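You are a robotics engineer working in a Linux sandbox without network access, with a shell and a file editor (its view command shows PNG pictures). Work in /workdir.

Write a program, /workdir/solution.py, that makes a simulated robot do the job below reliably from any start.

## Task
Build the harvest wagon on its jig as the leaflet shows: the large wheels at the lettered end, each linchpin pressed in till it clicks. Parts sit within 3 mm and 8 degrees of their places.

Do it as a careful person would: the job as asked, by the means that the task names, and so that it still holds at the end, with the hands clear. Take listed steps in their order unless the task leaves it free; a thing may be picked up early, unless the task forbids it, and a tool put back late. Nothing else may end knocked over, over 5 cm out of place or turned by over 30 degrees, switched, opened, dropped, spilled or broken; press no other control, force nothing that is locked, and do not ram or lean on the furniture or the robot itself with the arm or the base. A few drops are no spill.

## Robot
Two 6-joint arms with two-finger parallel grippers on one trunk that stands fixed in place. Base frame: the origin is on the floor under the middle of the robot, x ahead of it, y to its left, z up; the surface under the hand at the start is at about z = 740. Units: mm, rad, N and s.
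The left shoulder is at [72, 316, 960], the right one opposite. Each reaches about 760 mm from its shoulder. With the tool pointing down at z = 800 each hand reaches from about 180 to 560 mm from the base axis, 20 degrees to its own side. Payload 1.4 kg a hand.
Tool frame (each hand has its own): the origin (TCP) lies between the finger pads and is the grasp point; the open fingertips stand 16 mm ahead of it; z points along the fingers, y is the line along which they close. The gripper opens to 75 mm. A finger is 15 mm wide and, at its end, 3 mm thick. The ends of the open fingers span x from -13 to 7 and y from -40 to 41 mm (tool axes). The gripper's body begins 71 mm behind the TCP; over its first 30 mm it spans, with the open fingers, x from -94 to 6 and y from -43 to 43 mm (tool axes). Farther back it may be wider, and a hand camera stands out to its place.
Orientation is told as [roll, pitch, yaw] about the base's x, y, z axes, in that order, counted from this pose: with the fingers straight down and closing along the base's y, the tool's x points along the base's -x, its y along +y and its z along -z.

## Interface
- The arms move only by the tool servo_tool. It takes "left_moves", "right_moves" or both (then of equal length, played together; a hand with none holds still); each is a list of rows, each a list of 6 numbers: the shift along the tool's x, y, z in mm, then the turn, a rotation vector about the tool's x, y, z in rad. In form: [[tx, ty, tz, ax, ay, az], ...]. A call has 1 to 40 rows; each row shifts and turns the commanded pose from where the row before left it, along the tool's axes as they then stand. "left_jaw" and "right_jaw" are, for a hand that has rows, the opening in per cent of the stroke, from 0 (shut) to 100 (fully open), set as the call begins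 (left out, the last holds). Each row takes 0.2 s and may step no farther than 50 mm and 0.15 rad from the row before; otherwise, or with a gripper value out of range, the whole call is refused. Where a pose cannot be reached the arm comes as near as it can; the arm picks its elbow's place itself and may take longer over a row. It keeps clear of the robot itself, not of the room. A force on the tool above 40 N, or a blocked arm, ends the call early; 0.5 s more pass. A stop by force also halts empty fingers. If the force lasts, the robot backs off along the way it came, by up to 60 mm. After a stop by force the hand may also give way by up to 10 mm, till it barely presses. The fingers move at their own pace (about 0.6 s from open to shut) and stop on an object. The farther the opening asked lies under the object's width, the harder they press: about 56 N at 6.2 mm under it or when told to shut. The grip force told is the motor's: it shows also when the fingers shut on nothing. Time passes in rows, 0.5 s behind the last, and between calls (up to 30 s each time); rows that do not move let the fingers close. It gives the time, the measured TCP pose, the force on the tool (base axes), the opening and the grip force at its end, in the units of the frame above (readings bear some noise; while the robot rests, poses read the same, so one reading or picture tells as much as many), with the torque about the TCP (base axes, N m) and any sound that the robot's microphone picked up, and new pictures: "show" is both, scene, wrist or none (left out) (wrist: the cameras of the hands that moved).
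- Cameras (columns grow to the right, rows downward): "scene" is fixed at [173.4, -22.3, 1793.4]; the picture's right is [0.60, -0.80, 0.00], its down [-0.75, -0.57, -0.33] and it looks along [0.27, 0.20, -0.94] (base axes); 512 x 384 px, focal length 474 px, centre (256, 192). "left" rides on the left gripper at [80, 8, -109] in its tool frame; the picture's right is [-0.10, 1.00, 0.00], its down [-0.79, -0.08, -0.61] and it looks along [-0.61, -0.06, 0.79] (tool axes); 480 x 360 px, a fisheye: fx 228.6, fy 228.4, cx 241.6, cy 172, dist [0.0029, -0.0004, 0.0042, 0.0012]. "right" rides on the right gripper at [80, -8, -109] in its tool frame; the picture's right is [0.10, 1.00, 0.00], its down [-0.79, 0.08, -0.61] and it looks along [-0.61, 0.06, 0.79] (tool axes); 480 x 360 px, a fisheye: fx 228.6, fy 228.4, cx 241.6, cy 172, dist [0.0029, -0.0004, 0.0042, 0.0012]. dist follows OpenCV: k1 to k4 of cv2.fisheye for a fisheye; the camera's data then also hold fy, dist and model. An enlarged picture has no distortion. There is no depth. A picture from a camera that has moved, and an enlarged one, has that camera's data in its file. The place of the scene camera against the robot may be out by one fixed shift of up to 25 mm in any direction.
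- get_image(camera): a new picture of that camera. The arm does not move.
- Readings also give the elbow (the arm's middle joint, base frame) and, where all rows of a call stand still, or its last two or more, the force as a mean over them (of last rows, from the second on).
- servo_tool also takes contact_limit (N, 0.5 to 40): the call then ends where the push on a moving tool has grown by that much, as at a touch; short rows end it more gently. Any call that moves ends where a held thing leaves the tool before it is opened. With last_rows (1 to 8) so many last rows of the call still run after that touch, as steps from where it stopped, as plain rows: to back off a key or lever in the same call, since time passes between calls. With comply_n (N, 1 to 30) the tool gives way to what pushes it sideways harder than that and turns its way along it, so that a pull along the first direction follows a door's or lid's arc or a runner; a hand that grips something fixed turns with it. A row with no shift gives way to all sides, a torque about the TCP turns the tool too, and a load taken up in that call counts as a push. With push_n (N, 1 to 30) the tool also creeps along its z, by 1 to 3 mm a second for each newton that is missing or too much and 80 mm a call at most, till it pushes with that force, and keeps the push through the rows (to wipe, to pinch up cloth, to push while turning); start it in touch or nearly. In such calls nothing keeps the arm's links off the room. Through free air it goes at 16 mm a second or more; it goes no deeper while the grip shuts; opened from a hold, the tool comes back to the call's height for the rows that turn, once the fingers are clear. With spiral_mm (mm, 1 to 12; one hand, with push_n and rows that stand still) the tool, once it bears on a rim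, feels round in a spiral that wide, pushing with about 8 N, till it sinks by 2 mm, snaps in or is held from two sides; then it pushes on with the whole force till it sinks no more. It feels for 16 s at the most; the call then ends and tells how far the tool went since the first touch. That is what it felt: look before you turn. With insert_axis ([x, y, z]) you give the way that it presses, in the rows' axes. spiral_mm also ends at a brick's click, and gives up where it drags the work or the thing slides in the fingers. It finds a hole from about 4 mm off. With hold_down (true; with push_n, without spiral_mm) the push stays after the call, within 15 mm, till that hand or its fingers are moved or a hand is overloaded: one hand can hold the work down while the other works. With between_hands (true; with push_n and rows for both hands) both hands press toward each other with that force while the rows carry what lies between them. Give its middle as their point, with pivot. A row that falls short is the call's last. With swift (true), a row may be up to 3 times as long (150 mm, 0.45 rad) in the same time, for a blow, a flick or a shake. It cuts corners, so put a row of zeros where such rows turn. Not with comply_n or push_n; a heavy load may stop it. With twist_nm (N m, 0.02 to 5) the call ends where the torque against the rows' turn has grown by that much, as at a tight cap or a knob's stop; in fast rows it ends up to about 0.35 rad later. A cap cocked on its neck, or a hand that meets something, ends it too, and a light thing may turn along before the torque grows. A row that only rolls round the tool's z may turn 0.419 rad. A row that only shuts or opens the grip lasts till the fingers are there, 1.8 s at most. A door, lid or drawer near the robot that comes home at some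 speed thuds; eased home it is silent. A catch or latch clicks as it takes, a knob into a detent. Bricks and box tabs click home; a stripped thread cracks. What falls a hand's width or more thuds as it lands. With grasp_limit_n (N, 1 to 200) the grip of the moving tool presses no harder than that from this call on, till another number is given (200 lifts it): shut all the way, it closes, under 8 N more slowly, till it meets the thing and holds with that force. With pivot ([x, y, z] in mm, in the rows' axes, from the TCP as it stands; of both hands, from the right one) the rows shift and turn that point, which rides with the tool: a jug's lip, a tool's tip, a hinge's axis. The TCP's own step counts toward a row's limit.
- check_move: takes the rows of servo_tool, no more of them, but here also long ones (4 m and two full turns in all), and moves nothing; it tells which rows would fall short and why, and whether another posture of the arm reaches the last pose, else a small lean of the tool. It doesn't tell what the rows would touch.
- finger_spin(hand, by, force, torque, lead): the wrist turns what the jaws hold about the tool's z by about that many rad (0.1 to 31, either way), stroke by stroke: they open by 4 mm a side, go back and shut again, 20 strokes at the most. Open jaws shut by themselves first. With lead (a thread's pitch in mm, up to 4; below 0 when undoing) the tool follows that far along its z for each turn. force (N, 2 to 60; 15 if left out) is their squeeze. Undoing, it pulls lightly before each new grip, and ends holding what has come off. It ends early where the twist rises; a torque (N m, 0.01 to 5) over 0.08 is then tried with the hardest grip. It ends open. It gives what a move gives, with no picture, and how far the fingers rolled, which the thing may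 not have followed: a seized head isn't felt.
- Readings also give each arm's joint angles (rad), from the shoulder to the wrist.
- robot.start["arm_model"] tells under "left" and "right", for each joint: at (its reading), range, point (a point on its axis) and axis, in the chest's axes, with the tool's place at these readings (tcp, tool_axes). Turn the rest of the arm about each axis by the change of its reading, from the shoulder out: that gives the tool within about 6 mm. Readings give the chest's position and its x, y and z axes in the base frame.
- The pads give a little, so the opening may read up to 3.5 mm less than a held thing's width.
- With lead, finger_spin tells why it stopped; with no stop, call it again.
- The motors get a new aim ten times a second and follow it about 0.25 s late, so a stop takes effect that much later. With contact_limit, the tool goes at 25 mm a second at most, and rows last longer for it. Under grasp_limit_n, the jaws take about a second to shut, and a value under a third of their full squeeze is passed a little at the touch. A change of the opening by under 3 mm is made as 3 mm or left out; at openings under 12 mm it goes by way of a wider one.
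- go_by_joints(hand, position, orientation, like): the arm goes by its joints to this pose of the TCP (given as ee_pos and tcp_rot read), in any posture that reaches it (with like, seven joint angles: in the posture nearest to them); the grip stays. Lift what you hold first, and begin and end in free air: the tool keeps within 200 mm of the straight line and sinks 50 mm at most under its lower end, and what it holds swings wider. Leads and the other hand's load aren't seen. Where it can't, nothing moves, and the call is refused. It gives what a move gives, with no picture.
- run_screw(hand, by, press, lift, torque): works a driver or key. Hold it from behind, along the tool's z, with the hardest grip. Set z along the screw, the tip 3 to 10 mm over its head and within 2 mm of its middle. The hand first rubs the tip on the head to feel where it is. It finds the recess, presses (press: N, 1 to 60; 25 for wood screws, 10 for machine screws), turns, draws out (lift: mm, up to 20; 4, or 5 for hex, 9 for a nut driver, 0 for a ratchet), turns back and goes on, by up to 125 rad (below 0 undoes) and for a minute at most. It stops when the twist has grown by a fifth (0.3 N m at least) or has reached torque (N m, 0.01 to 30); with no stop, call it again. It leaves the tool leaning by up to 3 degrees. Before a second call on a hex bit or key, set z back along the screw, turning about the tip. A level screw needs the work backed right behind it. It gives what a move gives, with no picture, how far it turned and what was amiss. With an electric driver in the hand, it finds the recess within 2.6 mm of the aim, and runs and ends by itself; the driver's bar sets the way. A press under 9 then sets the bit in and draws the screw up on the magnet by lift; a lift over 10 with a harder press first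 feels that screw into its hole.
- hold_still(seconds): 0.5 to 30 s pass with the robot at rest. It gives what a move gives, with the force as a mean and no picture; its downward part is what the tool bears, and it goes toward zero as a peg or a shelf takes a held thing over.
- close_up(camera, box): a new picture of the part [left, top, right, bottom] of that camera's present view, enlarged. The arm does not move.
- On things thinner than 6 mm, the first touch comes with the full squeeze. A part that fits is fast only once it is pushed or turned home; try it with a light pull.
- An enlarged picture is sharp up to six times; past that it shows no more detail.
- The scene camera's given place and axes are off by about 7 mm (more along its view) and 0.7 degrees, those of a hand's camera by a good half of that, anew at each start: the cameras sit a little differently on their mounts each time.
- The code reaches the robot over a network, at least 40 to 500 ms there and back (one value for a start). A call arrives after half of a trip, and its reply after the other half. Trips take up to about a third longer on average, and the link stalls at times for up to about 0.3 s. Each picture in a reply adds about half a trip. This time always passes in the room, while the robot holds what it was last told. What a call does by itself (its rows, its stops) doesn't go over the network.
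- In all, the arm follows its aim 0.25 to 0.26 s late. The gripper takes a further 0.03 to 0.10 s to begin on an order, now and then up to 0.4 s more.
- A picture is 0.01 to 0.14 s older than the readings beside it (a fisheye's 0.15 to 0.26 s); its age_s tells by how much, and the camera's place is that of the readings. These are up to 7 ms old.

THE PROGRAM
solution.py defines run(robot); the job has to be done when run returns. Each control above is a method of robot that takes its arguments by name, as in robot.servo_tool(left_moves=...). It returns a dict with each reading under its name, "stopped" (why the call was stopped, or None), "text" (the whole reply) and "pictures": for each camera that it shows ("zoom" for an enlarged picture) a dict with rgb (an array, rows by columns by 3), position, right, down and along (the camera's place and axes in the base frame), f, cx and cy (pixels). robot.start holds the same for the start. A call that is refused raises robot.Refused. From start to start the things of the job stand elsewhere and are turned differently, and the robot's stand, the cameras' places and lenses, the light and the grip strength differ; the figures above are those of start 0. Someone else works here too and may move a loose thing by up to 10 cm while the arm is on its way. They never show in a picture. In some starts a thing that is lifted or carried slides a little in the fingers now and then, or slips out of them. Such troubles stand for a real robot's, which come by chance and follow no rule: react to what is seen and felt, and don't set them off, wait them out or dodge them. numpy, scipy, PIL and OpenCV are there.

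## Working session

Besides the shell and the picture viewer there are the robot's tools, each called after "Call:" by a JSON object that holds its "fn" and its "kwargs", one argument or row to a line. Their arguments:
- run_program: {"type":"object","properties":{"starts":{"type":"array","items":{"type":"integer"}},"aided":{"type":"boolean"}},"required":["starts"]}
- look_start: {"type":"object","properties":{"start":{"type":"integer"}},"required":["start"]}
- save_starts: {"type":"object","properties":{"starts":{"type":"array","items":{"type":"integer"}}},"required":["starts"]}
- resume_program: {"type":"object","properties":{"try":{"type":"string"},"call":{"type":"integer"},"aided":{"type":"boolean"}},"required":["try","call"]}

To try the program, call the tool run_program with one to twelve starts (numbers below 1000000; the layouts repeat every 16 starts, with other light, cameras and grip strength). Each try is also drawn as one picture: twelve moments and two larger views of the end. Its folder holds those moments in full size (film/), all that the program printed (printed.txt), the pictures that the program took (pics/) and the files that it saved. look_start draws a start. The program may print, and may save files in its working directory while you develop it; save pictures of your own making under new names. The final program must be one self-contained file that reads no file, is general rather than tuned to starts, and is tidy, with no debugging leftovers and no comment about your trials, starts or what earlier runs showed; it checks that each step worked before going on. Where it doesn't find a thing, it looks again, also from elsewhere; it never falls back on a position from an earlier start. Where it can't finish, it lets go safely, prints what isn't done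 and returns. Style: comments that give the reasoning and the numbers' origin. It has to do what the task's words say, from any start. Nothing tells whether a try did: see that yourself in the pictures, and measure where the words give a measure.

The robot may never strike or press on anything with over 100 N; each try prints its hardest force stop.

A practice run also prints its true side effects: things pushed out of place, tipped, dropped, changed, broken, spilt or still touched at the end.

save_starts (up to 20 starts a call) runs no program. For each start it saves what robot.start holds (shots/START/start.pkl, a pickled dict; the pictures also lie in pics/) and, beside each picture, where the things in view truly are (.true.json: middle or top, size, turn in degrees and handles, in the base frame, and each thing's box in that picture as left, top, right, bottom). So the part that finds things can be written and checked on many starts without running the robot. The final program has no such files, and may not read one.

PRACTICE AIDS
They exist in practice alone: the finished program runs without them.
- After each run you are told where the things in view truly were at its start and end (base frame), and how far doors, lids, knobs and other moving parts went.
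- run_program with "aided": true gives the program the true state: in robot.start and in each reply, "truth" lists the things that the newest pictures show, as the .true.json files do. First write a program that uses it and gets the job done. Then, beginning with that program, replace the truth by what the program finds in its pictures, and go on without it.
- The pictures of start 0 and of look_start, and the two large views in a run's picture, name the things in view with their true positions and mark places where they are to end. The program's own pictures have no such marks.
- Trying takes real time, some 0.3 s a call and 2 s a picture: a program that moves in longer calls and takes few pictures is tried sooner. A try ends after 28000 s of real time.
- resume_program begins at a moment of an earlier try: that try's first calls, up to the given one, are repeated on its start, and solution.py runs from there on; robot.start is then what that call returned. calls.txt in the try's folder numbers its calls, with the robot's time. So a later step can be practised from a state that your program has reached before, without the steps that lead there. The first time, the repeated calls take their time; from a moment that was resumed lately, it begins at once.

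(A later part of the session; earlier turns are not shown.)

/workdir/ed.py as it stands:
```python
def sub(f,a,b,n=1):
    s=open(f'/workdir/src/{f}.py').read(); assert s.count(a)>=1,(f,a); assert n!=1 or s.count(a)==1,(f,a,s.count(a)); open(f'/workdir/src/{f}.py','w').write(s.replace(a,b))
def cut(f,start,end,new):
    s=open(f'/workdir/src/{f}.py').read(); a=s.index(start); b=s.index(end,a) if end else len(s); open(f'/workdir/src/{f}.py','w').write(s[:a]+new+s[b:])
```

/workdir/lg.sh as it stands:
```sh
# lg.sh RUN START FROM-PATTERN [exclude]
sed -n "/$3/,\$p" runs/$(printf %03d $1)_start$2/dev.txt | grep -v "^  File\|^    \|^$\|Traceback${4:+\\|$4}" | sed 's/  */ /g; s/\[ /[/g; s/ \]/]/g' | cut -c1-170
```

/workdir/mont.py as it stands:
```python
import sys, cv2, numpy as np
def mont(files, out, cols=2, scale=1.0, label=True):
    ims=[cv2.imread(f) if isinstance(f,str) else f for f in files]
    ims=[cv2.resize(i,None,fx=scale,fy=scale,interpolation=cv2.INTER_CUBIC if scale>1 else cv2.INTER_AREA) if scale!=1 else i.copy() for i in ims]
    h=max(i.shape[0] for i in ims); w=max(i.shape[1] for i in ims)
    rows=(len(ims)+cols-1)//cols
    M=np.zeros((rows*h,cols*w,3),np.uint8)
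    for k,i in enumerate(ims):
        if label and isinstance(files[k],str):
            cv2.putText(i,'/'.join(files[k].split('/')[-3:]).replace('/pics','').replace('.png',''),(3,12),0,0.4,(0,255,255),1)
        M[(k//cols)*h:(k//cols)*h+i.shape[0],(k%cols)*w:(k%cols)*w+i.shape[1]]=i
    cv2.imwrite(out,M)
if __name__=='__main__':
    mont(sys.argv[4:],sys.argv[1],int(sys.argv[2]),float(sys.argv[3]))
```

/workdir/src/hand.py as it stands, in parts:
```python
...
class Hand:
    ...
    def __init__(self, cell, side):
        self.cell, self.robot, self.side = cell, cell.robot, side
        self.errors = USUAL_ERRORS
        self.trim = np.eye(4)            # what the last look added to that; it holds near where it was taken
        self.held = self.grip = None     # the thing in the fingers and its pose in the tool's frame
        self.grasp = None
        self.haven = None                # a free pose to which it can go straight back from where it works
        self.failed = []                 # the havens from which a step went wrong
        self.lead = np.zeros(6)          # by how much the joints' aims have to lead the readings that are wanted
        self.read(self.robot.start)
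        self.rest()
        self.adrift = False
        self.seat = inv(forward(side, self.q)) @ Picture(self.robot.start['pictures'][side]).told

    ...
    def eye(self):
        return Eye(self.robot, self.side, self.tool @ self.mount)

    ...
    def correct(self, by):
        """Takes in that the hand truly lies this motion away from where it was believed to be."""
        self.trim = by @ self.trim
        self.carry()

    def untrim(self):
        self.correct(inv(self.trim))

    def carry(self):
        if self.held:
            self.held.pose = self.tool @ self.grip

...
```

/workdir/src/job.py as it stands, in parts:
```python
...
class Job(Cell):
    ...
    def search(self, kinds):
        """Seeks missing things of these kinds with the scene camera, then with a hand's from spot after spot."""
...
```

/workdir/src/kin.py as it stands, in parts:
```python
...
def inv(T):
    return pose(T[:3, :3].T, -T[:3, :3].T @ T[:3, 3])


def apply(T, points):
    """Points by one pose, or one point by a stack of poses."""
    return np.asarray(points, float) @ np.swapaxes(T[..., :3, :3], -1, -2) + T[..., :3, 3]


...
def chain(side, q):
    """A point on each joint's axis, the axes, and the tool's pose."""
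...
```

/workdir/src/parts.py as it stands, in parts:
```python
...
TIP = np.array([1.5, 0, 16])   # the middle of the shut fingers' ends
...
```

```bash
cd /workdir; cat src/cell.py
```

```text
# ---------------------------------------------------------------------------------------- what is on the table

NEEDED = {RACK: 2, BLOCK: 1, LARGE: 2, SMALL: 2, SIDE: 2, PUMPKIN: 1, PIN: 4}
HOLDERS = {RACK, BLOCK}
RESTING = np.array([8, 8, 1.5, 0.03, 0.03, 0.2])   # how far a thing that rests on something may be off its guess
# Real things score 0.55 to 0.85 and shadows up to 0.35. Seen edge on against its pale rack, a stake side may score 0.4.
# A pin is so small that a dark corner may pass for one with 0.5.
SURE, SURE_IN_RACK, SURE_OF_PIN = 0.48, 0.35, 0.56
# The robot's trunk as the cameras show it: the beam that the arms stand on, its column, the mast and the shoulders.
TRUNK = Shape([box((-70, 171), (-425, 425), (797, 861)), box((-70, 80), (-100, 100), (0, 800)), box((-70, 40), (-60, 60), (860, 1800))]
              + [box((15, 105), (y - 45, y + 45), (860, 1000)) for y in (-300, 300)])


class Thing:
    def __init__(self, kind, T, score=1.0):
        self.kind, self.pose, self.found, self.score = kind, T, T, score
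        self.mounted, self.setbacks = False, 0

    @property
    def body(self):
        return self.kind.shape, self.pose

    @property
    def centre(self):
        return apply(self.pose, self.kind.shape.centre)

    def gap_to(self, other):
        return gap(carried(self.pose, self.kind.balls), [other.body])

    def rides_on(self, other):
        """Whether it moves when the other does: it is the other, or it stands in that holder."""
        return self is other or (other.kind in HOLDERS and not self.mounted and self.centre[2] > TABLE + 12
                                 and self.gap_to(other) < 1)


class TopView:
    """A picture laid flat on the plane `height` above the table and sorted by colour, against the table's green."""
    CELL = 2.5
    GRID = np.stack(np.meshgrid(np.arange(160, 1000, CELL), np.arange(-650, 750, CELL), indexing='ij'), -1)

    def __init__(self, picture, height):
        points = np.insert(self.GRID, 2, TABLE + height, 2)
        pixels = picture.project(points.reshape(-1, 3)).reshape(self.GRID.shape)
        seen = picture.inside(pixels)
        F = features(picture.sample(pixels))
        green = seen & (F[..., 2] / 0.9 - F[..., 1] / 1.8 > 0.1) & (F[..., 1] < 0.05)
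        light, warm, yellow = np.moveaxis(F - (np.median(F[green], 0) if green.any() else features(RGB[0])), -1, 0)
        # The bounds lie between the materials' values in features().
        self.red = seen & (warm > 1.1) & (yellow < 0.1)
        self.orange = seen & (warm > 0.9) & (yellow > 0.3)
        self.wood = seen & (warm > 0.25) & (warm < 1.0) & (yellow > -0.03) & (light > -0.2)
        self.white = seen & (warm - yellow > 0.15) & (warm < 0.5) & (yellow < 0) & (light > 0.05)
        self.table = seen & (np.abs(warm) < 0.13) & (light > -0.3) & ~self.white
        # Black things are told from shadows by being darker than all round them, within a wheel's width.
        around = cv2.morphologyEx(light, cv2.MORPH_CLOSE, np.ones((9, 9), np.uint8))
        self.black = seen & (around - light > 0.16) & (light < -0.12) & (warm < 0.8)
        self.contrast = np.abs(light)

    def blobs(self, mask, least, most):
        """The points of each patch of that area (mm²), those that stand out most from the table first."""
        _, labels, stats, _ = cv2.connectedComponentsWithStats(mask.astype(np.uint8))
        patches = [labels == i for i, cells in enumerate(stats[:, cv2.CC_STAT_AREA]) if i and least < cells * self.CELL ** 2 < most]
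        return [self.GRID[patch] for patch in sorted(patches, key=lambda patch: -self.contrast[patch].max())]

    def slabs(self, mask, size, most):
        """Poses on the table of the oblongs of this size that the mask fills best and the table borders."""
        image = mask.astype(np.float32) - self.table
        k = np.arange(-48, 49) * self.CELL
        offsets = np.stack(np.meshgrid(k, k, indexing='ij'), -1)
        scores, yaws = [], np.arange(0, 180, 6)
        for yaw in yaws:
            outside = (np.abs(offsets @ turn(Z, yaw)[:2, :2]) - np.array(size) / 2).max(-1)
            inner, border = outside < 0, (outside > 2) & (outside < 12)
            scores.append(cv2.filter2D(image, -1, (inner / inner.sum() - border / border.sum()).astype(np.float32)))
        best, score, found = np.argmax(scores, 0), np.max(scores, 0), []
        while len(found) < most and score.max() > 0.8:   # of a possible 2
            i = np.unravel_index(score.argmax(), score.shape)
            found.append(shift((*self.GRID[i], TABLE)) @ turn(Z, yaws[best[i]]))
            score[np.linalg.norm(self.GRID - self.GRID[i], axis=-1) < 70] = 0
        return found


class Cell:
    """The wagon, the things round it and the two hands, in a world frame that the wagon fixes."""

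    def __init__(self, robot):
        self.robot, self.things, self.sightings = robot, [], []
        self.doubted = []       # spots where a thing was thought to be in vain; only a hand's camera may find one there again
        self.base = np.eye(4)   # the robot's base frame in the world
        self.wagon, self.scene, self.leaflet, self.clicks = None, None, [], 0
        self.hands = [Hand(self, 'left'), Hand(self, 'right')]

    def read(self, reply):
        self.clicks += 'heard: snap' in reply['text']
        for hand in self.hands:
            hand.read(reply)
            hand.carry()

    def play(self, ways, **options):
        """Moves one hand or both through their joints' aims. A stop or a shortfall is Trouble."""
        rows = {hand.side: hand.rows(aims) for hand, aims in ways.items()}
        for batch in np.array_split(range(n := max(map(len, rows.values()))), (n + 39) // 40):
            moves = {f'{side}_moves': [own[i] if i < len(own) else [0] * 6 for i in batch] for side, own in rows.items()}
            reply = self.robot.servo_tool(**moves, **options)
            self.read(reply)
            if reply['stopped'] or 'out of reach' in reply['text']:
                self.read(self.robot.hold_still(seconds=0.6))   # till the soft joints have stopped swinging
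                for hand in ways:
                    hand.rest()
                raise Trouble(reply['stopped'] or 'a pose was out of reach')

    def other(self, hand):
        return self.hands[hand is self.hands[0]]

    def all_of(self, kind):
        return [thing for thing in self.things if thing.kind is kind]

    def missing(self):
        return [kind for kind, number in NEEDED.items() if len(self.all_of(kind)) < number]

    def holders(self):
        return [thing for thing in self.things if thing.kind in HOLDERS]

    def forget(self, thing):
        self.things = [known for known in self.things if not known.rides_on(thing)]

    def bodies(self, *without):
        return ([thing.body for thing in self.things if thing not in without]
                + [(WAGON, self.wagon)] * (self.wagon is not None and WAGON not in without))

    def scenery(self, *without):
        """All that may hide an edge or lie behind it."""
        return self.bodies(*without) + [body for hand in self.hands if hand not in without for body in hand.bodies()] + self.leaflet

    def surroundings(self):
        """What the arms keep away from, besides the job's own things.

        The table ends about 370 mm left of the wagon and a wall follows. To the right of the job's things lies
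        other work: it is low near the robot, and a leaflet stands farther back. Fingertips may brush the table.
        """
        y = self.wagon[1, 3]
        right = min([y - 330] + [thing.centre[1] - 60 for thing in self.things]) - 90
        room_ = Shape([box((0, 1500), (-1500, 1500), (0, TABLE - 2)), box((-500, 1500), (y + 480, 1500), (0, 2000)),
                       box((180, 1500), (-1500, right), (0, TABLE + 90)), box((560, 1500), (-1500, right), (0, 1100))])
        return [(room_, np.eye(4)), (TRUNK, self.base)] + self.leaflet

    # ---- calibration

    def sight_wagon(self, pictures, spread, search):
        """Fits the wagon to pictures of one camera and corrects that camera's pose in them. None if it isn't seen."""
        centre = apply(self.wagon, 50 * Z)
        fit = Fit(pictures, [(WAGON, self.wagon)], self.scenery(WAGON), centre, spread, search=search,
                  rounds=(8, 6, 4, 3, 1.5) if search > 10 else (4, 2.5, 1.5))
        if fit.agreement < 0.55 or fit.count < 50:
            return None
        for picture in pictures:
            picture.camera = inv(fit.motion) @ picture.camera
        return fit

    def calibrate(self):
        """Least squares for the base's pose and the arms' errors, from all the camera poses that the wagon gave."""
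        centre = apply(self.wagon, 50 * Z)
        usual = np.r_[np.zeros(6), USUAL_ERRORS, USUAL_ERRORS]
        spread = np.r_[30, 30, 8, 0.004, 0.008, 0.06, ERROR_SPREAD, ERROR_SPREAD]
        # Backlash and bending that the model lacks leave about 0.8 mm and 0.2 degrees.
        slack = np.diag([0.8 ** 2] * 3 + [0.0035 ** 2] * 3)
        for _ in range(3):
            x = np.concatenate([twist_of(self.base, centre)] + [hand.errors for hand in self.hands])
            normal, pull = np.diag(spread ** -2), (usual - x) / spread ** 2
            for hand, q, camera, covariance in self.sightings:
                T, arm = hand.tool_at(q), hand.jacobian(q + hand.bend(q), apply(inv(self.base), centre))
                tilt = np.c_[np.cross(T[:3, :3].T, centre - apply(T, PINCH * Z)), T[:3, :3].T].T
                own = np.c_[arm, arm * hand.levers(q), tilt]
                J = np.hstack([np.eye(6)] + [own * (hand is other) for other in self.hands])
                weighted = J.T @ np.linalg.inv(covariance + slack)
                normal += weighted @ J
                pull += weighted @ twist_of(camera @ inv(T @ hand.mount), centre)
            x += np.linalg.solve(normal, pull)
            self.base = motion(x[:6], centre)
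            for hand, errors in zip(self.hands, np.split(x[6:], 2)):
                hand.errors = errors

    # ---- finding things

    def find_wagon(self, picture):
        view = TopView(picture, BED_TOP)
        best = None
        for slab, yaw in itertools.product(view.slabs(view.red, (190, 90), 2), (0, 180)):
            T = slab @ turn(Z, yaw)
            fit = Fit([picture], [(WAGON, T)], self.scenery(), T[:3, 3], (20, 20, 20, 0.04, 0.04, 0.1), search=20)
            if fit.agreement > 0.5 and fit.count > (best[0] if best else 50):
                best = fit.count, fit.motion @ T
        if best:
            T = best[1]
            self.wagon = shift((*T[:2, 3], TABLE)) @ turn(Z, np.degrees(np.arctan2(T[1, 0], T[0, 0])))

    def best_of(self, kind, guesses, pictures, search, without=(), least=SURE):
        """The thing at the guess that scores best after fitting; None if no guess is borne out."""
        others, picture, ranked = self.scenery(*without), pictures[-1], []
        for T in guesses:
            scale = picture.scale(T[:3, 3])
            line = Outline(picture, (kind.shape, T), others, np.clip(kind.shape.radius * scale / 10, 1.5, 6))
            if len(line.points) > 8:
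                ranked.append((line.best_shift(max(search * scale, 2))[1] if len(guesses) > 1 else 1, len(ranked), T))
        found = []
        for _, _, T in sorted(ranked, reverse=True)[:5]:
            fit = Fit(pictures, [(kind.shape, T)], others, apply(T, kind.shape.centre), RESTING, search=search,
                      rounds=(6, 4, 3, 1.5))
            DEV.setdefault('cands', []).append((kind.name, fit.motion @ T, getattr(picture, "call", 0), fit.agreement, fit.score, fit.count, fit.expected))  #D
            if fit.score > least and fit.count >= max(22, fit.expected / 3):
                found.append(Thing(kind, fit.motion @ T, fit.score))
        return max(found, key=lambda thing: thing.score, default=None)

    def adopt(self, found):
        """Adds those of the things found that are missing and have room where they seem to be, the surest first."""
        for thing in sorted(filter(None, found), key=lambda thing: -thing.score):
            rivals = [known for known in self.things if (known.kind in HOLDERS) == (thing.kind in HOLDERS)]
            if thing.kind in self.missing() and self.near_job(thing.centre) and all(thing.gap_to(known) > -2 for known in rivals):
                self.things.append(thing)

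    def near_job(self, point):
        """The kit is laid out round the wagon; what lies elsewhere belongs to the floor, the robot or other work."""
        x, y, _ = point - self.wagon[:3, 3]
        return -300 < x < 300 and -480 < y < 400

    def survey(self, eye, wide):
        """Seeks whatever is missing. Colours suggest the places; a model's fit to an enlargement decides."""
        if HOLDERS & set(self.missing()):
            view = TopView(wide, 16)
            for kind, size, mask in ((RACK, (200, 100), view.wood | view.white), (BLOCK, (170, 40), view.wood)):
                if kind in self.missing():
                    self.adopt([self.best_of(kind, [T], [wide], 10) for T in view.slabs(mask, size, NEEDED[kind] + 2)])
        for rack in self.all_of(RACK):
            if {LARGE, SMALL, SIDE} & set(self.missing()) and eye.sees(rack.centre):
                self.adopt(self.contents(rack, eye))
        for kind in (PUMPKIN, SIDE, LARGE, SMALL, PIN):
            for thing in self.strays(kind, eye, wide) if kind in self.missing() else ():
                self.adopt([thing])
                if kind not in self.missing():
                    break

    def contents(self, rack, eye):
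        """The wheels and the stake side in a rack, by the arrangement that explains its picture best."""
        pictures = [eye.zoom(rack.centre + 20 * Z, 270)]
        inside = [thing for thing in self.things if thing is not rack and thing.rides_on(rack)]
        ways = [[self.best_of(kind, [rack.pose @ turn(Z, yaw) @ T], pictures, 3, inside, SURE_IN_RACK)
                 for kind, T in rack_places(mirror).items()] for yaw in (0, 180) for mirror in (1, -1)]
        return max(ways, key=lambda found: sum(thing.score for thing in found if thing))

    def strays(self, kind, eye, wide):
        """Tries this kind of thing on each patch of its colours that no known thing explains."""
        view, origin, radius = TopView(wide, 10), wide.camera[:3, 3], kind.shape.radius
        mask = {PUMPKIN: view.orange, PIN: view.black, SIDE: view.white}.get(kind, view.black | view.white)
        rays = np.insert(view.GRID[mask], 2, TABLE + 10, 1) - origin
        behind = cast(self.scenery(), origin, rays / np.linalg.norm(rays, axis=1)[:, None])[1]
        mask[mask] = np.isin(behind, [MATERIAL[name] for name in ('table', 'wood', 'red')])
        if kind is not PIN:   # joins up a wheel's spokes or a side's rails
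            mask = cv2.morphologyEx(mask.astype(np.uint8), cv2.MORPH_CLOSE, np.ones((7, 7), np.uint8))
        blobs = [blob for blob in view.blobs(mask, radius ** 2 / 5, 8 * radius ** 2) if self.near_job(np.r_[blob.mean(0), 0])]
        for blob in blobs[:14]:
            ray = unit(np.r_[blob.mean(0), TABLE + 10] - origin)
            under = origin + ray * cast(self.bodies(), origin, ray[None])[0][0]
            guesses = kind.resting_on(under, ray)
            if under[2] > TABLE + 1:   # it may also lie on the table, in front of what the ray meets
                guesses += kind.resting_on(origin + ray * (TABLE - origin[2]) / ray[2], ray)
            if kind is PIN:
                guesses += [T for block in self.all_of(BLOCK) for T in block.pose @ BLOCK_HOLES
                            if length(np.cross(apply(T, 7.5 * Z) - origin, ray)) < 12]
            picture = eye.zoom(under + 10 * ray / ray[2], 3 * radius + 40)
            thing = self.best_of(kind, guesses, [picture], 4 + radius / 5, least=SURE_OF_PIN if kind is PIN else SURE)
            if thing and (picture.fisheye or all(length(thing.centre - spot) > 10 for spot in self.doubted)):
                yield thing

    def find_leaflet(self, picture):
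        """The white patch beyond the wagon's tongue. It leans back by about 30 degrees, so a prism on that patch,
        leaning by 20, holds it."""
        view = TopView(picture, 0)
        x, y = np.moveaxis(view.GRID - self.wagon[:2, 3], -1, 0)
        blob = max(view.blobs(view.white & (x > 155) & (x < 420) & (np.abs(y) < 330), 5000, np.inf), key=len, default=None)
        if blob is not None:
            corners = blob[ConvexHull(blob).vertices]
            prism = Solid([(x + 0.35 * z, y, TABLE + z) for x, y in corners for z in (0, 300)])
            self.leaflet = [(Shape([prism]), np.eye(4))]
```

```bash
cd /workdir; export OMP_NUM_THREADS=1; python3 - <<'E'
from ed import *
sub('hand',"        self.correct(inv(self.trim))\n","        self.trim = np.eye(4)\n        self.carry()\n")
E
bash lg.sh 34 64 'insert front left linchpin' 'settle' | head -75
```

```text
[283 666s] insert front left linchpin left lean 60.0 q [-0.15 0.79 1.7 0.24 0.58 -1.15]
[284 672s] steady right [-62. -30. 68.] lean 21.0
[288 681s] fit WAGON look_in pics [288] agree 0.93 n 108/117 move [-1.39 0.5 -0.7] [0.21 0.31 0.02] sd [0.68 0.33 0.88]
[292 697s] bear [-61.32 -30.31 69.14] force [3.9 3.6 4.1]
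[295 701s] fit WAGON look_in pics [294, 295] agree 0.76 n 234/414 move [-1.75 1.35 0.39] [0.12 -0.05 -0.13] sd [0.28 0.67 0.2]
[295 701s] fit PIN check_grip pics [295] agree 0.92 n 61/66 move [0.27 -0.56 -0.09] [1.29 -0.03 -0.] sd [0.51 1.25 0.17]
[295 701s] grip [2.56 0.15 15.38] [-0.48 0.83 0.8]
[299 711s] fit WAGON look_in pics [298, 299] agree 0.99 n 248/253 move [-0.19 -1.17 -0.13] [-0.15 -0.28 0.28] sd [0.49 1.1 0.19]
[300 711s] fit WAGON look_in pics [300] agree 0.96 n 90/95 move [0.27 -1.53 -1.52] [-0.29 -0.02 0.1] sd [0.62 0.73 0.82]
[301 711s] fit PIN check_grip pics [299, 301] agree 0.89 n 78/93 move [0.38 -0.89 0.2] [-0.79 -0.34 0.05] sd [0.17 0.15 0.13]
[301 711s] grip [1.91 0.16 16.13] [-0.51 -0.03 0.79]
[301 711s] miss [-0.47 -0.66 0.] short 16.57 tilt [-0.94 0.31 -0.19]
[302 720s] miss [0.03 -1.64 0.] short 9.51 tilt [-0.98 -0.05 0.01]
[304 720s] fit WAGON look_in pics [303, 304] agree 0.96 n 178/184 move [-0.34 -0.88 -0.21] [0.34 -0.07 -0.11] sd [0.69 1.18 0.2]
[304 720s] fit PIN check_grip pics [304] agree 0.91 n 21/23 move [-0.2 0.34 -0.17] [0.76 0.35 -0.02] sd [0.57 1.38 0.24]
[304 720s] grip [2.25 0.11 15.87] [-0.49 0.81 0.77]
[304 720s] miss [0.02 -0.13 0.] short 9.54 tilt [-0.55 0.38 0.1]
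[305 726s] stroke 4 [0.5 1.6 0.9] [-2.3 -2.8 3.9]
[307 726s] fit WAGON look_in pics [306, 307] agree 0.94 n 136/145 move [0.01 -0.08 -0.03] [0.09 0.03 0.13] sd [0.82 1.25 0.18]
[307 726s] fit PIN check_grip pics [307] agree 0.95 n 20/21 move [-0.07 0.02 0.01] [0.8 0.35 -0.02] sd [0.63 1.46 0.26]
[307 726s] grip [2.27 0.06 15.83] [-0.48 1.68 0.76]
[307 726s] miss [0.15 0.03 0.] short 5.86 tilt [-0.32 0.34 0.16]
[307 726s] miss [0.15 0.03 0.] short 5.86 tilt [-0.32 0.34 0.16]
[308 732s] stroke 18 [-4.6 -0.9 -2.1] [2.3 2.4 5.9]
[310 732s] fit WAGON look_in pics [309, 310] agree 0.90 n 137/145 move [0.26 0.15 0.83] [-0.07 -0.21 -0.03] sd [0.74 1.25 0.15]
[310 732s] fit PIN check_grip pics [310] agree 0.92 n 22/24 move [0.03 -0.09 0.03] [0.06 -0.02 -0.] sd [0.59 1.33 0.22]
[310 732s] grip [2.19 0.05 15.9] [-0.5 1.73 0.8]
[310 732s] miss [0.12 -0.42 0.] short 3.69 tilt [-0.07 -0.24 0.17]
[311 738s] stroke 24 [-0.4 1.3 1.2] [-8. -8.9 3.9]
[313 738s] fit WAGON look_in pics [312, 313] agree 0.92 n 139/146 move [-0.03 -0.2 -0.4] [0.08 0.19 -0.29] sd [0.77 1.22 0.15]
[313 738s] fit PIN check_grip pics [313] agree 0.96 n 23/24 move [-0.01 0. 0.04] [0. -0.04 -0.] sd [0.62 1.39 0.24]
[313 738s] grip [2.15 0.04 15.87] [-0.52 1.71 0.84]
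[313 738s] miss [0.16 -0.51 0.] short 3.69 tilt [0.04 -0.3 0.41]
[314 745s] stroke 31.0 [-2.4 -0.3 1.9] [8.2 7.6 3.8]
[316 745s] fit WAGON look_in pics [315, 316] agree 0.97 n 131/137 move [0.22 -0.13 -0.58] [-0.11 -0.04 -0.] sd [0.92 1.27 0.16]
[316 745s] fit PIN check_grip pics [316] agree 0.94 n 24/26 move [-0.1 0.27 0.2] [-0.08 -0.04 0.] sd [0.57 1.31 0.22]
[316 745s] grip [2.11 0.05 15.52] [-0.52 1.63 0.84]
[316 745s] miss [-0.17 0.34 0.] short 3.36 tilt [-0.12 0.07 0.41]
[317 751s] stroke 31.0 [-3.3 -0.6 0.7] [-7.4 -8.6 4.4]
[319 751s] fit WAGON look_in pics [318, 319] agree 0.90 n 130/145 move [0.73 1.6 0.51] [-0.02 -0.06 -0.04] sd [0.59 1.24 0.2]
[319 751s] fit PIN check_grip pics [319] agree 1.00 n 24/24 move [-0.14 0.02 0.3] [0.43 0.4 0.] sd [0.61 1.36 0.25]
[319 751s] grip [1.88 -0.07 15.32] [-0.44 2.18 0.67]
[319 751s] miss [0.09 0.66 0.] short 3.35 tilt [0.52 0.33 0.66]
[324 759s] fit PIN look_at pics [324] agree 0.66 n 19/29 move [-0.03 1.53 2.32] [0.04 0.09 -0.08] sd [1.7 3.96 0.36]
[324 759s] TROUBLE front left linchpin the front left linchpin is not home
[333 779s] fit WAGON sight_wagon pics [333] agree 0.89 n 289/359 move [-0.42 -0.09 -0.12] [0.01 0.01 -0.56] sd [0.32 0.17 1.15]
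[334 779s] review rack 0.21 0.11 71 260 [-0.2 0.53 0.4]
[335 779s] review rack 0.97 0.65 297 314 [-0.22 -0.27 -0.34]
[336 779s] review pin block 0.94 0.52 342 364 [-1.14 -0.21 0.36]
[337 779s] review stake side 0.23 0.09 164 435 [0.31 2.97 -0.13]
[338 779s] review stake side 0.72 0.36 258 603 [-0.06 -0.52 -0.3]
[339 779s] review pumpkin 0.84 0.64 138 167 [-0.27 0.25 1.05]
[340 779s] review linchpin 0.9 0.73 61 70 [-0.01 0. -0.]
[340 779s] pick linchpin [537.9 233.83 778.85] left lean 0.0 [0. 0. 7.5] 11
[343 797s] fit PIN look_at pics [343] agree 1.00 n 51/51 move [-1.51 -1.14 0.09] [-0.27 0.2 -0.03] sd [0.14 0.75 1.73]
[346 807s] fit PIN look_at pics [346] agree 1.00 n 57/57 move [-0.26 0.74 -0.] [-0.41 0.14 0.29] sd [0.15 0.81 1.47]
[348 813s] at [-0.65 1.46 1.27 -0. -0. -0.]
[349 814s] opening 9.3 11
[349 814s] steady right [-62. -30. 68.] lean 21.0
[353 824s] fit WAGON look_in pics [353] agree 0.89 n 114/127 move [-0.18 1.07 -0.29] [0.04 0.15 -0.11] sd [0.72 0.44 0.94]
[356 835s] bear [-61.66 -30.32 69.19] force [2.6 3.3 5.]
[358 835s] fit WAGON look_in pics [357, 358] agree 0.88 n 333/456 move [-3.82 -0.34 -0.4] [-0.15 0.16 0.03] sd [0.22 0.18 0.41]
[358 835s] fit PIN check_grip pics [358] agree 0.96 n 26/27 move [0.02 0.2 0.65] [-2.12 -0.02 0.02] sd [0.2 0.95 1.51]
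[358 835s] grip [1.3 -0.02 12.34] [-0.01 2.12 -0.01]
[358 835s] miss [0.35 0.01 0.] short 2.36 tilt [-2.54 0.43 0.32]
[359 841s] stroke 18 [-7.9 1.9 1.3] [-2.1 -2.5 5.2]
[361 841s] fit WAGON look_in pics [360, 361] agree 0.87 n 349/461 move [0.02 -1.03 -0.49] [0.23 -0.03 -0.16] sd [0.18 0.14 0.26]
[361 841s] fit PIN check_grip pics [361] agree 0.79 n 19/24 move [0.01 0.01 0.08] [0.04 0.02 -0.] sd [0.23 1.07 1.51]
[361 841s] grip [1.29 -0.03 12.26] [-0.03 2.08 -0.]
[361 841s] miss [0.39 0.22 0.] short 1.82 tilt [-0.44 -0.18 0.35]
[362 848s] TEXT ['heard: snap'] None
[362 848s] stroke 24 [-9.6 0.8 0.4] [5.3 6.9 5.4]
[364 848s] fit WAGON look_in pics [363, 364] agree 0.87 n 353/464 move [-0.18 1.11 0.14] [-0.05 0.06 0.05] sd [0.18 0.14 0.29]
[364 848s] fit PIN check_grip pics [364] agree 1.00 n 11/11 move [0.03 0.21 0.35] [-1.03 0.02 -0.] sd [0.26 1.15 1.54]
[364 848s] miss [0.33 1.05 0.] short -1.56 tilt [0.05 0.16 0.01]
```

View /workdir/runs/034_start64/film.png

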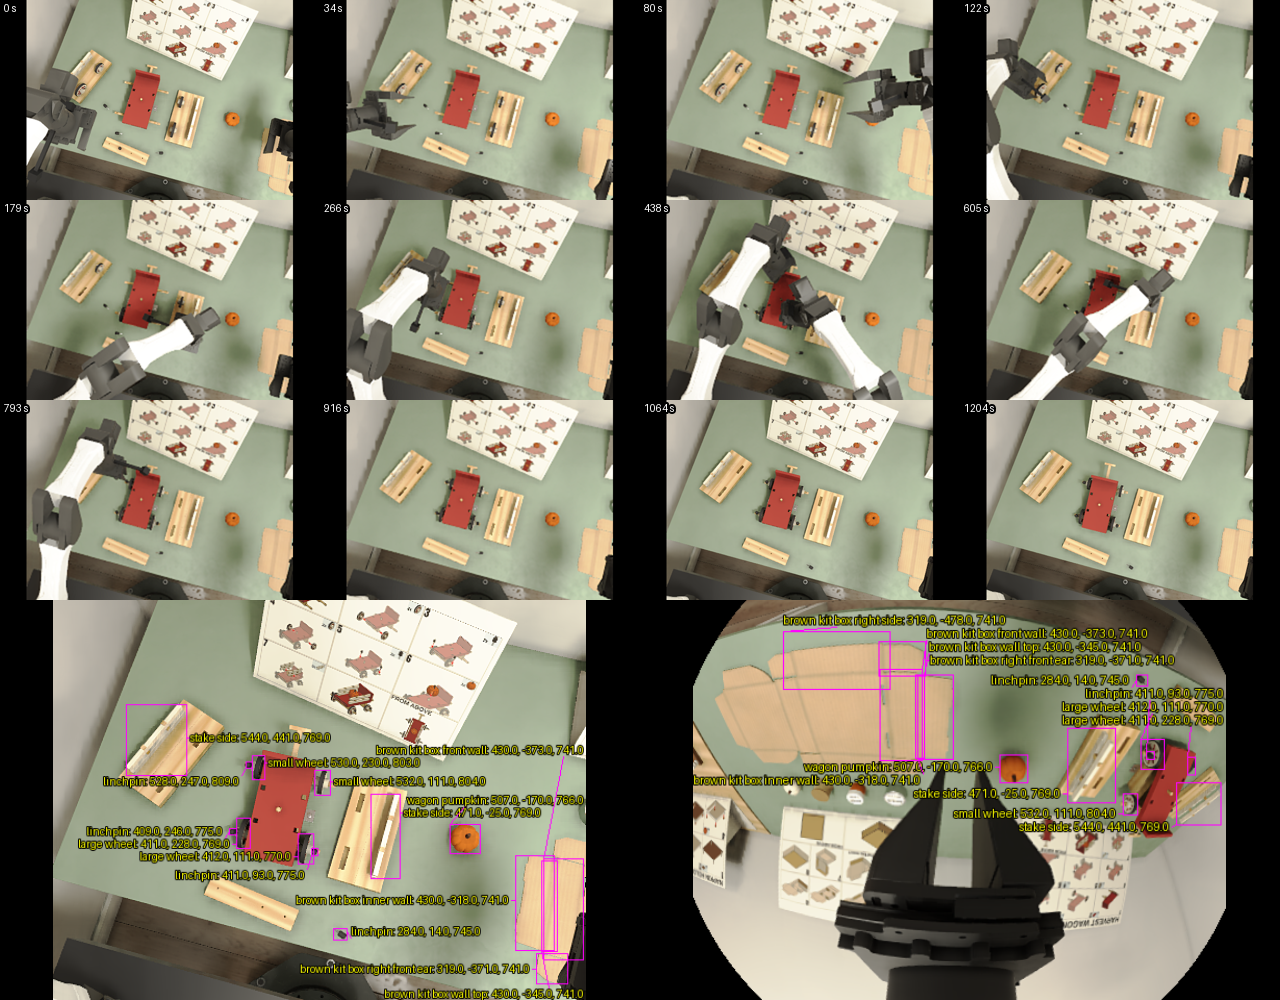

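```bash
cd /workdir; export OMP_NUM_THREADS=1; python3 ov.py 34 64 3 0.9 333 334 337 316p 319p 324p
```

```text
6
```

View /workdir/v/a.png

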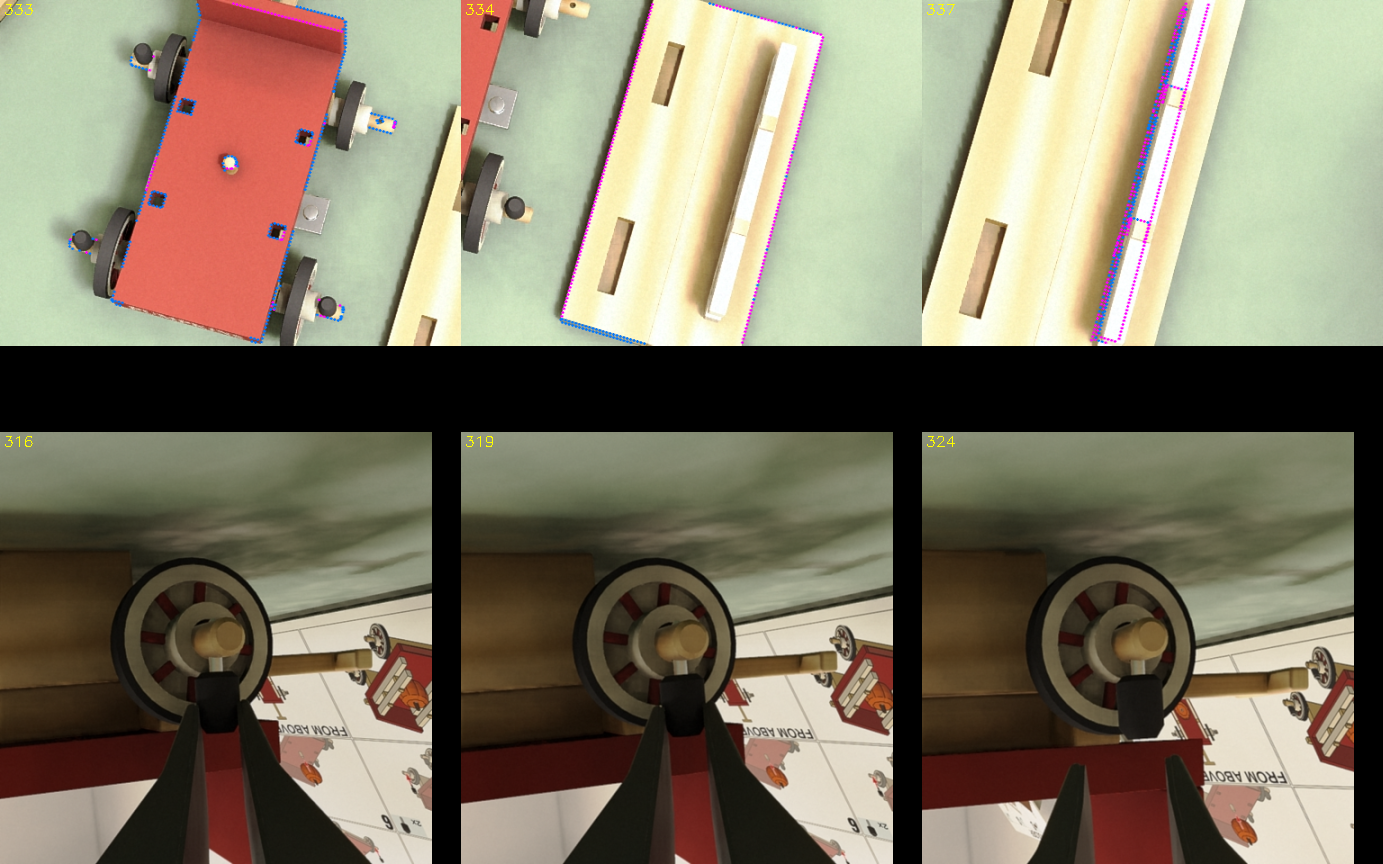

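```bash
cd /workdir; export OMP_NUM_THREADS=1; cat > t40.py <<'E'
import sys,re,glob,numpy as np
from dev import *
for d in sorted(sum([glob.glob(f'runs/{int(r):03d}_*') for r in sys.argv[1:]],[])):
    out=[];cur=None
    for l in open(d+'/dev.txt'):
        m=re.search(r'insert (.*linchpin) (\w+) lean (\S+) q \[(.*)\]',l)
        if m:
            q=np.array(m[4].split(),float); pts,ax,T=chain(m[2],q)
            tau=(np.cross(apply(T,TIP)-pts,-Z)*ax).sum(1)/1000
            cur=[m[1][:-9],m[2][0],m[3],'lever',np.round(tau*1000).astype(int)[1:5].tolist()];out.append(cur)
        elif '=====' in l or 'insert' in l: cur=None
        elif cur is not None:
            if 'snap' in l: cur.append('SNAP')
            m=re.search(r'stroke (\S+)',l)
            if m: cur.append(f'F{float(m[1]):.0f}')
            m=re.search(r'short (\S+)',l)
            if m and str(cur[-1]).startswith('F'): cur.append(f'{float(m[1]):.1f}')
            if 'NOT IN' in l: cur.append('x')
            if 'TROUBLE' in l: cur.append('TR')
    print(d)
    for c in out: print('   ',*c)
E
python3 t40.py 34 33 2>&1 | cut -c1-200
```

```text
runs/033_start48
    rear left l 1.0 lever [343, 189, -28, 7] F4 6.2 F18 4.0 SNAP F24 0.2
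    rear right r 14.0 lever [503, 265, 16, 81] F4 6.0 SNAP F18 0.0
    front left l 0.0 lever [468, 242, -4, 39] TR
    front left l 0.0 lever [467, 254, 14, 42] F4 8.6 F18 4.1 F24 2.6 SNAP TR TR
    front left l 1.0 lever [467, 242, -4, 41] TR TR
    front left l 30.0 lever [468, 263, 27, 48] TR
    front left l 30.0 lever [469, 285, 61, 38] TR
runs/033_start49
    rear left l 45.0 lever [301, 131, -14, 159] F4 6.3 F18 2.3 TR TR
    rear left l 44.0 lever [307, 97, -91, 135] TR
    rear left l 46.0 lever [302, 128, -14, 161] TR TR TR TR
runs/033_start51
    rear left l 0.0 lever [343, 191, -24, 29] F4 5.8 SNAP F18 0.1
    rear right r 15.0 lever [500, 255, 5, 94] F4 6.0 SNAP F18 0.2
    front left l 0.0 lever [465, 245, 1, 40] F4 5.2 SNAP F18 0.4
    front right r 44.0 lever [602, 360, 115, 46] F4 8.2 F18 3.6 SNAP F24 0.4
runs/033_start58
    rear left l 45.0 lever [320, 130, -38, 154] F4 6.2 SNAP F18 0.7
    rear right r 29.0 lever [480, 272, 31, 44] x F4 6.1 SNAP F18 0.2
    front left l 0.0 lever [476, 245, -3, 40] F4 4.7 SNAP F18 0.6
    front right r 30.0 lever [578, 338, 89, 14] F4 5.1 SNAP F18 1.2
runs/033_start59
    rear left l 1.0 lever [395, 198, -37, 10] F4 6.2 F18 3.7 SNAP TR TR TR
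    rear left l 1.0 lever [392, 203, -28, 34] x x x TR
    rear left l 1.0 lever [392, 216, -10, 46] x x x x x x x x x x x x x TR
    rear left l 3.0 lever [391, 225, 6, 56] x x x x x x x x x x x x x TR TR
runs/033_start61
    rear left l 0.0 lever [319, 194, -10, 45] F4 6.6 SNAP F18 0.8
    rear right r 1.0 lever [408, 228, -1, 48] F4 4.9 SNAP F18 -0.7
    front left l 30.0 lever [440, 254, 28, 48] F4 5.3 F18 3.3 SNAP F24 -1.0
runs/034_start64
    rear left l 2.0 lever [343, 190, -27, 2] F4 4.9 SNAP F18 -0.1
    rear right r 29.0 lever [516, 290, 42, 33] F4 5.8 SNAP F18 0.5
    front left l 60.0 lever [450, 263, 66, 119] F4 5.9 F18 3.7 F24 3.7 F31 3.4 F31 3.4 TR F18 1.8 SNAP F24 -1.6
runs/034_start65
    rear left l 44.0 lever [301, 131, -14, 158] F4 6.1 SNAP F18 0.9
    rear right r 29.0 lever [552, 318, 69, 7] F4 5.7 SNAP F18 0.4
    front left l 55.0 lever [455, 280, 91, 96] F4 5.2 F18 3.8 F24 3.7 F31 4.0 SNAP F31 -6.7 TR TR TR TR TR TR TR
runs/034_start67
    rear left l 64.0 lever [317, 204, 83, 116] F4 6.2 F18 3.9 SNAP F24 -0.1
    rear right r 30.0 lever [507, 278, 32, 49] F4 6.0 SNAP F18 0.4
runs/034_start69
    rear left l 16.0 lever [384, 193, -27, 92] F4 8.8 F18 4.5 SNAP F24 0.1
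    rear right r 29.0 lever [550, 316, 67, -27] x x x F4 8.5 SNAP F18 0.1
    front left l 64.0 lever [519, 339, 206, 16] x x x x x x x x x x x x x TR TR TR TR TR TR TR TR TR TR TR TR
runs/034_start75
    rear left l 1.0 lever [392, 199, -34, 8] F4 4.4 SNAP F18 -1.1
    rear right r 30.0 lever [556, 319, 69, 34] F4 5.8 SNAP F18 0.5
    front left l 54.0 lever [501, 255, 8, 122] F4 5.7 SNAP F18 0.1
    front right r 45.0 lever [651, 402, 155, -2] F4 8.2 F18 3.8 SNAP F24 0.1
runs/034_start77
    rear left l 0.0 lever [323, 208, 7, 46] F4 6.4 F18 3.1 SNAP F24 0.1
    rear right r 1.0 lever [407, 227, -1, 48] F4 5.3 SNAP F18 0.6
    front left l 63.0 lever [425, 257, 90, 112] TR
    front left l 63.0 lever [427, 202, -21, 137] x TR TR TR TR TR TR TR TR TR TR TR TR
```

```bash
cd /workdir; export OMP_NUM_THREADS=1; for s in 69 64; do grep -B14 -A3 "TROUBLE.*missed" runs/034_start$s/dev.txt | sed 's/  */ /g; s/\[ /[/g; s/ \]/]/g' | cut -c1-150; done; echo; grep -B22 -A14 "TROUBLE.*small wheel is not" runs/034_start77/dev.txt | grep -v settle | sed 's/  */ /g; s/\[ /[/g; s/ \]/]/g' | cut -c1-150
```

```text
[105 198s] grip [-0.25 -0.05 10.29] [-0.27 -0.58 -0.22]
[105 198s] miss [0.18 -0. 0.72] short 0.02 tilt [-0.14 -0.13 0.45]
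[105 198s] miss [0.18 -0. 0.72] short 0.02 tilt [-0.14 -0.13 0.45]
[108 202s] fit LARGE look_at pics [108] agree 1.00 n 180/180 move [-0.94 -1.55 0.88] [0.01 -0.19 -0.64] sd [0.17 0.89 0.92]
[108 202s] ===== rear left linchpin
[108 202s] pick linchpin [302.23 156.41 745.57] left lean 38.0 [0. 0. 11.] 11
[112 225s] fit PIN look_at pics [112] agree 0.95 n 81/86 move [-2.14 -1.08 2.14] [-0.2 0.01 -0.12] sd [0.2 0.36 1.49]
[113 230s] settle [-1.57 1.46 -0.5] lead [0.3 -1.7 -1.6 -0.6 0.3 1.6]
[114 234s] settle [0.34 -0.67 -0.24] lead [0.2 -2.2 -0.5 -0.6 0.3 0.4]
[115 234s] fit PIN look_at pics [115] agree 0.92 n 81/88 move [0.54 0.03 0.38] [-0.08 0.01 0.31] sd [0.16 0.25 1.44]
[116 238s] settle [0.12 -3.27 4.09] lead [-1.4 0.2 3.1 -5.4 1.8 -0.4]
[117 240s] settle [0.46 -2.26 3.82] lead [-2.7 3.4 4.3 -8. 2. -0.8]
[117 240s] at [0.51 -0.08 -4.43 -0. -0. 0.]
[118 242s] opening 0.0 11
[118 242s] TROUBLE rear left linchpin the fingers missed the linchpin
[123 253s] fit WAGON sight_wagon pics [123] agree 0.96 n 478/566 move [-0.16 0.47 0.18] [0. 0. -0.04] sd [0.21 0.25 0.86]
[124 253s] review rack 0.86 0.48 394 452 [-0.4 0.59 0.55]
[125 253s] review rack 0.91 0.63 206 312 [-0.13 -0.14 1.35]
--
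[367 825s] grip [-0.38 -0.09 13.03] [0.29 0.59 -0.17]
[367 825s] miss [0.07 -0. 0.27] short 0.75 tilt [0.47 -0.15 -0.14]
[367 825s] miss [0.07 -0. 0.27] short 0.75 tilt [0.47 -0.15 -0.14]
[370 829s] fit SMALL look_at pics [370] agree 0.78 n 76/97 move [-1.01 -0.28 -0.07] [0.05 -0.05 -0.24] sd [1.71 1.92 2.51]
[370 829s] ===== front left linchpin
[370 829s] pick linchpin [318.66 206.2 745.6] left lean 38.0 [0. 0. 11.] 11
[374 845s] fit PIN look_at pics [374] agree 0.95 n 82/88 move [-1.58 -1.28 1.62] [-0.23 0.1 0.5] sd [0.13 0.36 1.38]
[375 850s] settle [1.1 0.44 -0.61] lead [0.2 0.8 -3.8 -0.7 1.2 6.9]
[376 855s] settle [0.5 -0.88 0.37] lead [0.1 1.6 -3.4 -0.3 1.4 6.7]
[377 855s] fit PIN look_at pics [377] agree 0.97 n 87/90 move [0.08 -0.16 0.24] [-0.12 0.07 0.47] sd [0.12 0.23 1.26]
[378 858s] settle [1.12 -3.77 4.05] lead [-2.4 5.4 -1.3 -3.8 0.7 6.]
[379 861s] settle [1.03 -3.1 3.95] lead [-4.3 10.4 -1.2 -5.2 0.5 5.4]
[379 861s] at [0.21 1.7 -4.83 -0.01 -0.01 -0.]
[380 862s] opening 0.0 11
[380 862s] TROUBLE front left linchpin the fingers missed the linchpin
[385 873s] fit WAGON sight_wagon pics [385] agree 0.94 n 394/495 move [-0.59 0.02 -0.25] [0. -0.01 0.35] sd [0.26 0.29 1.01]
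[386 873s] review rack 0.87 0.47 396 451 [-0.28 0.24 0.49]
[387 873s] review rack 0.92 0.63 208 312 [-0.13 -0.13 1.32]
[364 848s] fit WAGON look_in pics [363, 364] agree 0.87 n 353/464 move [-0.18 1.11 0.14] [-0.05 0.06 0.05] sd [0.18 0.14 0.29]
[364 848s] fit PIN check_grip pics [364] agree 1.00 n 11/11 move [0.03 0.21 0.35] [-1.03 0.02 -0.] sd [0.26 1.15 1.54]
[364 848s] miss [0.33 1.05 0.] short -1.56 tilt [0.05 0.16 0.01]
[369 856s] fit PIN look_at pics [369] agree 0.87 n 18/21 move [0.07 0.04 0.87] [-0.09 -0.18 -0.2] sd [0.2 1.51 2.44]
[369 856s] ===== front right linchpin
[375 867s] pick linchpin [317.2 46.99 745.47] right lean 38.0 [0. 0. 11.] 11
[378 886s] fit PIN look_at pics [378] agree 0.95 n 82/88 move [-1.86 2.63 1.14] [-0.11 -0.02 0.] sd [0.09 0.38 1.37]
[379 891s] settle [1.59 0.54 0.39] lead [-1.2 -2.1 -5.1 3.6 -0.5 -1.1]
[380 896s] settle [1.61 0.65 1.42] lead [-1.1 -1.1 -4.5 4.3 -1. -1.3]
[381 896s] fit PIN look_at pics [381] agree 0.93 n 77/85 move [0.43 -0.08 0.02] [0.01 -0.03 0.09] sd [0.09 0.24 1.33]
[382 899s] settle [4.85 -4.78 11.04] lead [4.3 11.3 -5.2 -10.2 -1.2 -3.6]
[383 902s] settle [5.08 -4.28 10.52] lead [8.8 23.8 -5.8 -24.1 -3.6 -7.2]
[383 902s] at [2.26 3.91 -11.59 -0.01 -0.01 0.02]
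[384 904s] opening 0.0 11
[384 904s] TROUBLE front right linchpin the fingers missed the linchpin
[391 916s] fit WAGON sight_wagon pics [391] agree 0.94 n 300/349 move [-1.11 -0.47 -0.18] [0.01 0. -0.05] sd [0.31 0.17 1.09]
[392 916s] review rack 1.0 0.53 21 21 [-0.26 -0.21 -0.08]
[393 916s] review pin block 0.94 0.52 342 364 [-1.14 -0.21 0.34]

[203 452s] grip [1.59 -0.06 13.59] [0.6 0.5 -0.01]
[203 452s] miss [-0.39 0.3 0.] short 5.27 tilt [0.35 0.14 -0.06]
[203 452s] miss [-0.39 0.3 0.] short 5.27 tilt [0.35 0.14 -0.06]
[204 458s] TEXT ['heard: snap'] None
[204 458s] stroke 18 [-2.3 -2. 0.4] [8.5 -3.4 5.2]
[206 458s] fit WAGON look_in pics [205, 206] agree 0.95 n 277/337 move [-0.29 -0.37 -0.34] [-0.07 0.07 -0.04] sd [0.26 0.09 0.57]
[206 458s] fit PIN check_grip pics [206] agree 1.00 n 31/31 move [0.05 0.01 0.05] [0.25 0.24 -0.] sd [0.87 0.57 1.44]
[206 458s] grip [1.55 -0.02 13.54] [0.55 0.84 -0.01]
[206 458s] miss [-0.58 0.21 0.] short 0.61 tilt [0.19 0.34 -0.01]
[211 466s] fit PIN look_at pics [211] agree 1.00 n 52/52 move [-1.11 -0.56 -1.] [-0.04 -0.09 0.28] sd [0.66 0.41 1.67]
[211 466s] ===== front left wheel
[211 466s] drag rack 40 0 45
[211 466s] pick stake side [481.17 246.47 769.61] left lean 10.0 [0. 0. 43.5] 8.7
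[215 477s] fit SIDE look_at pics [215] agree 0.95 n 169/180 move [-0.56 1.5 -0.11] [0.42 0.14 -0.07] sd [0.43 0.24 0.9]
[217 482s] fit SIDE look_at pics [217] agree 0.80 n 142/170 move [-0.38 -0.23 -0.45] [-0.24 0.11 -0.06] sd [0.6 0.36 0.71]
[218 486s] at [-0.37 -0.47 -0.34 -0. 0. 0.]
[219 487s] opening 8.1 8.7
[223 497s] fit SIDE look_at pics [223] agree 0.63 n 145/283 move [-1.55 -9.92 0.11] [-0.09 -0.23 -1.21] sd [2.08 0.23 2.56]
[223 497s] pick small wheel [563.57 216.36 767.93] left lean 7.0 [0. 0. 0.] 43.8
[226 509s] fit SMALL look_at pics [226] agree 0.23 n 58/269 move [-9.13 0.54 -0.36] [0.73 0.11 8.67] sd [0.56 1.66 2.69]
[226 509s] TROUBLE front left wheel the small wheel is not where it was
[236 523s] fit WAGON sight_wagon pics [236] agree 0.93 n 435/534 move [1.58 0.26 -0.49] [0.01 0.01 -0.39] sd [0.36 0.38 1.01]
[237 523s] review rack 0.97 0.65 369 381 [-1.8 -0.69 1.33]
[238 523s] review rack 0.02 0.01 8 341 [0.22 -0.55 -0.22]
[239 523s] review pin block 0.99 0.67 349 352 [-0.43 -2.35 0.79]
[240 523s] review small wheel 0.95 0.67 121 127 [0.03 -0.12 0.14]
[241 523s] review stake side 0.92 0.53 335 440 [-0.05 -0.07 0.5]
[242 523s] review stake side 0.32 0.2 152 557 [-2.68 -0.78 -1.55]
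[243 523s] review pumpkin 0.9 0.7 136 155 [-0.22 -0.06 0.5]
[244 523s] review linchpin 0.84 0.67 48 61 [-0.01 -0.01 -0.03]
[245 523s] review linchpin 0.9 0.74 55 64 [-0. 0.01 0.01]
[246 523s] review small wheel 0.0 0.0 0 209 [0. 0. 0.]
[252 523s] pick small wheel [553.26 206.56 761.99] left lean 0.0 [0. 0. 0.] 43.8
[256 548s] fit SMALL look_at pics [256] agree 0.88 n 237/297 move [-3.78 -3.64 6.27] [-0.28 0.05 -0.55] sd [0.07 0.23 0.5]
```

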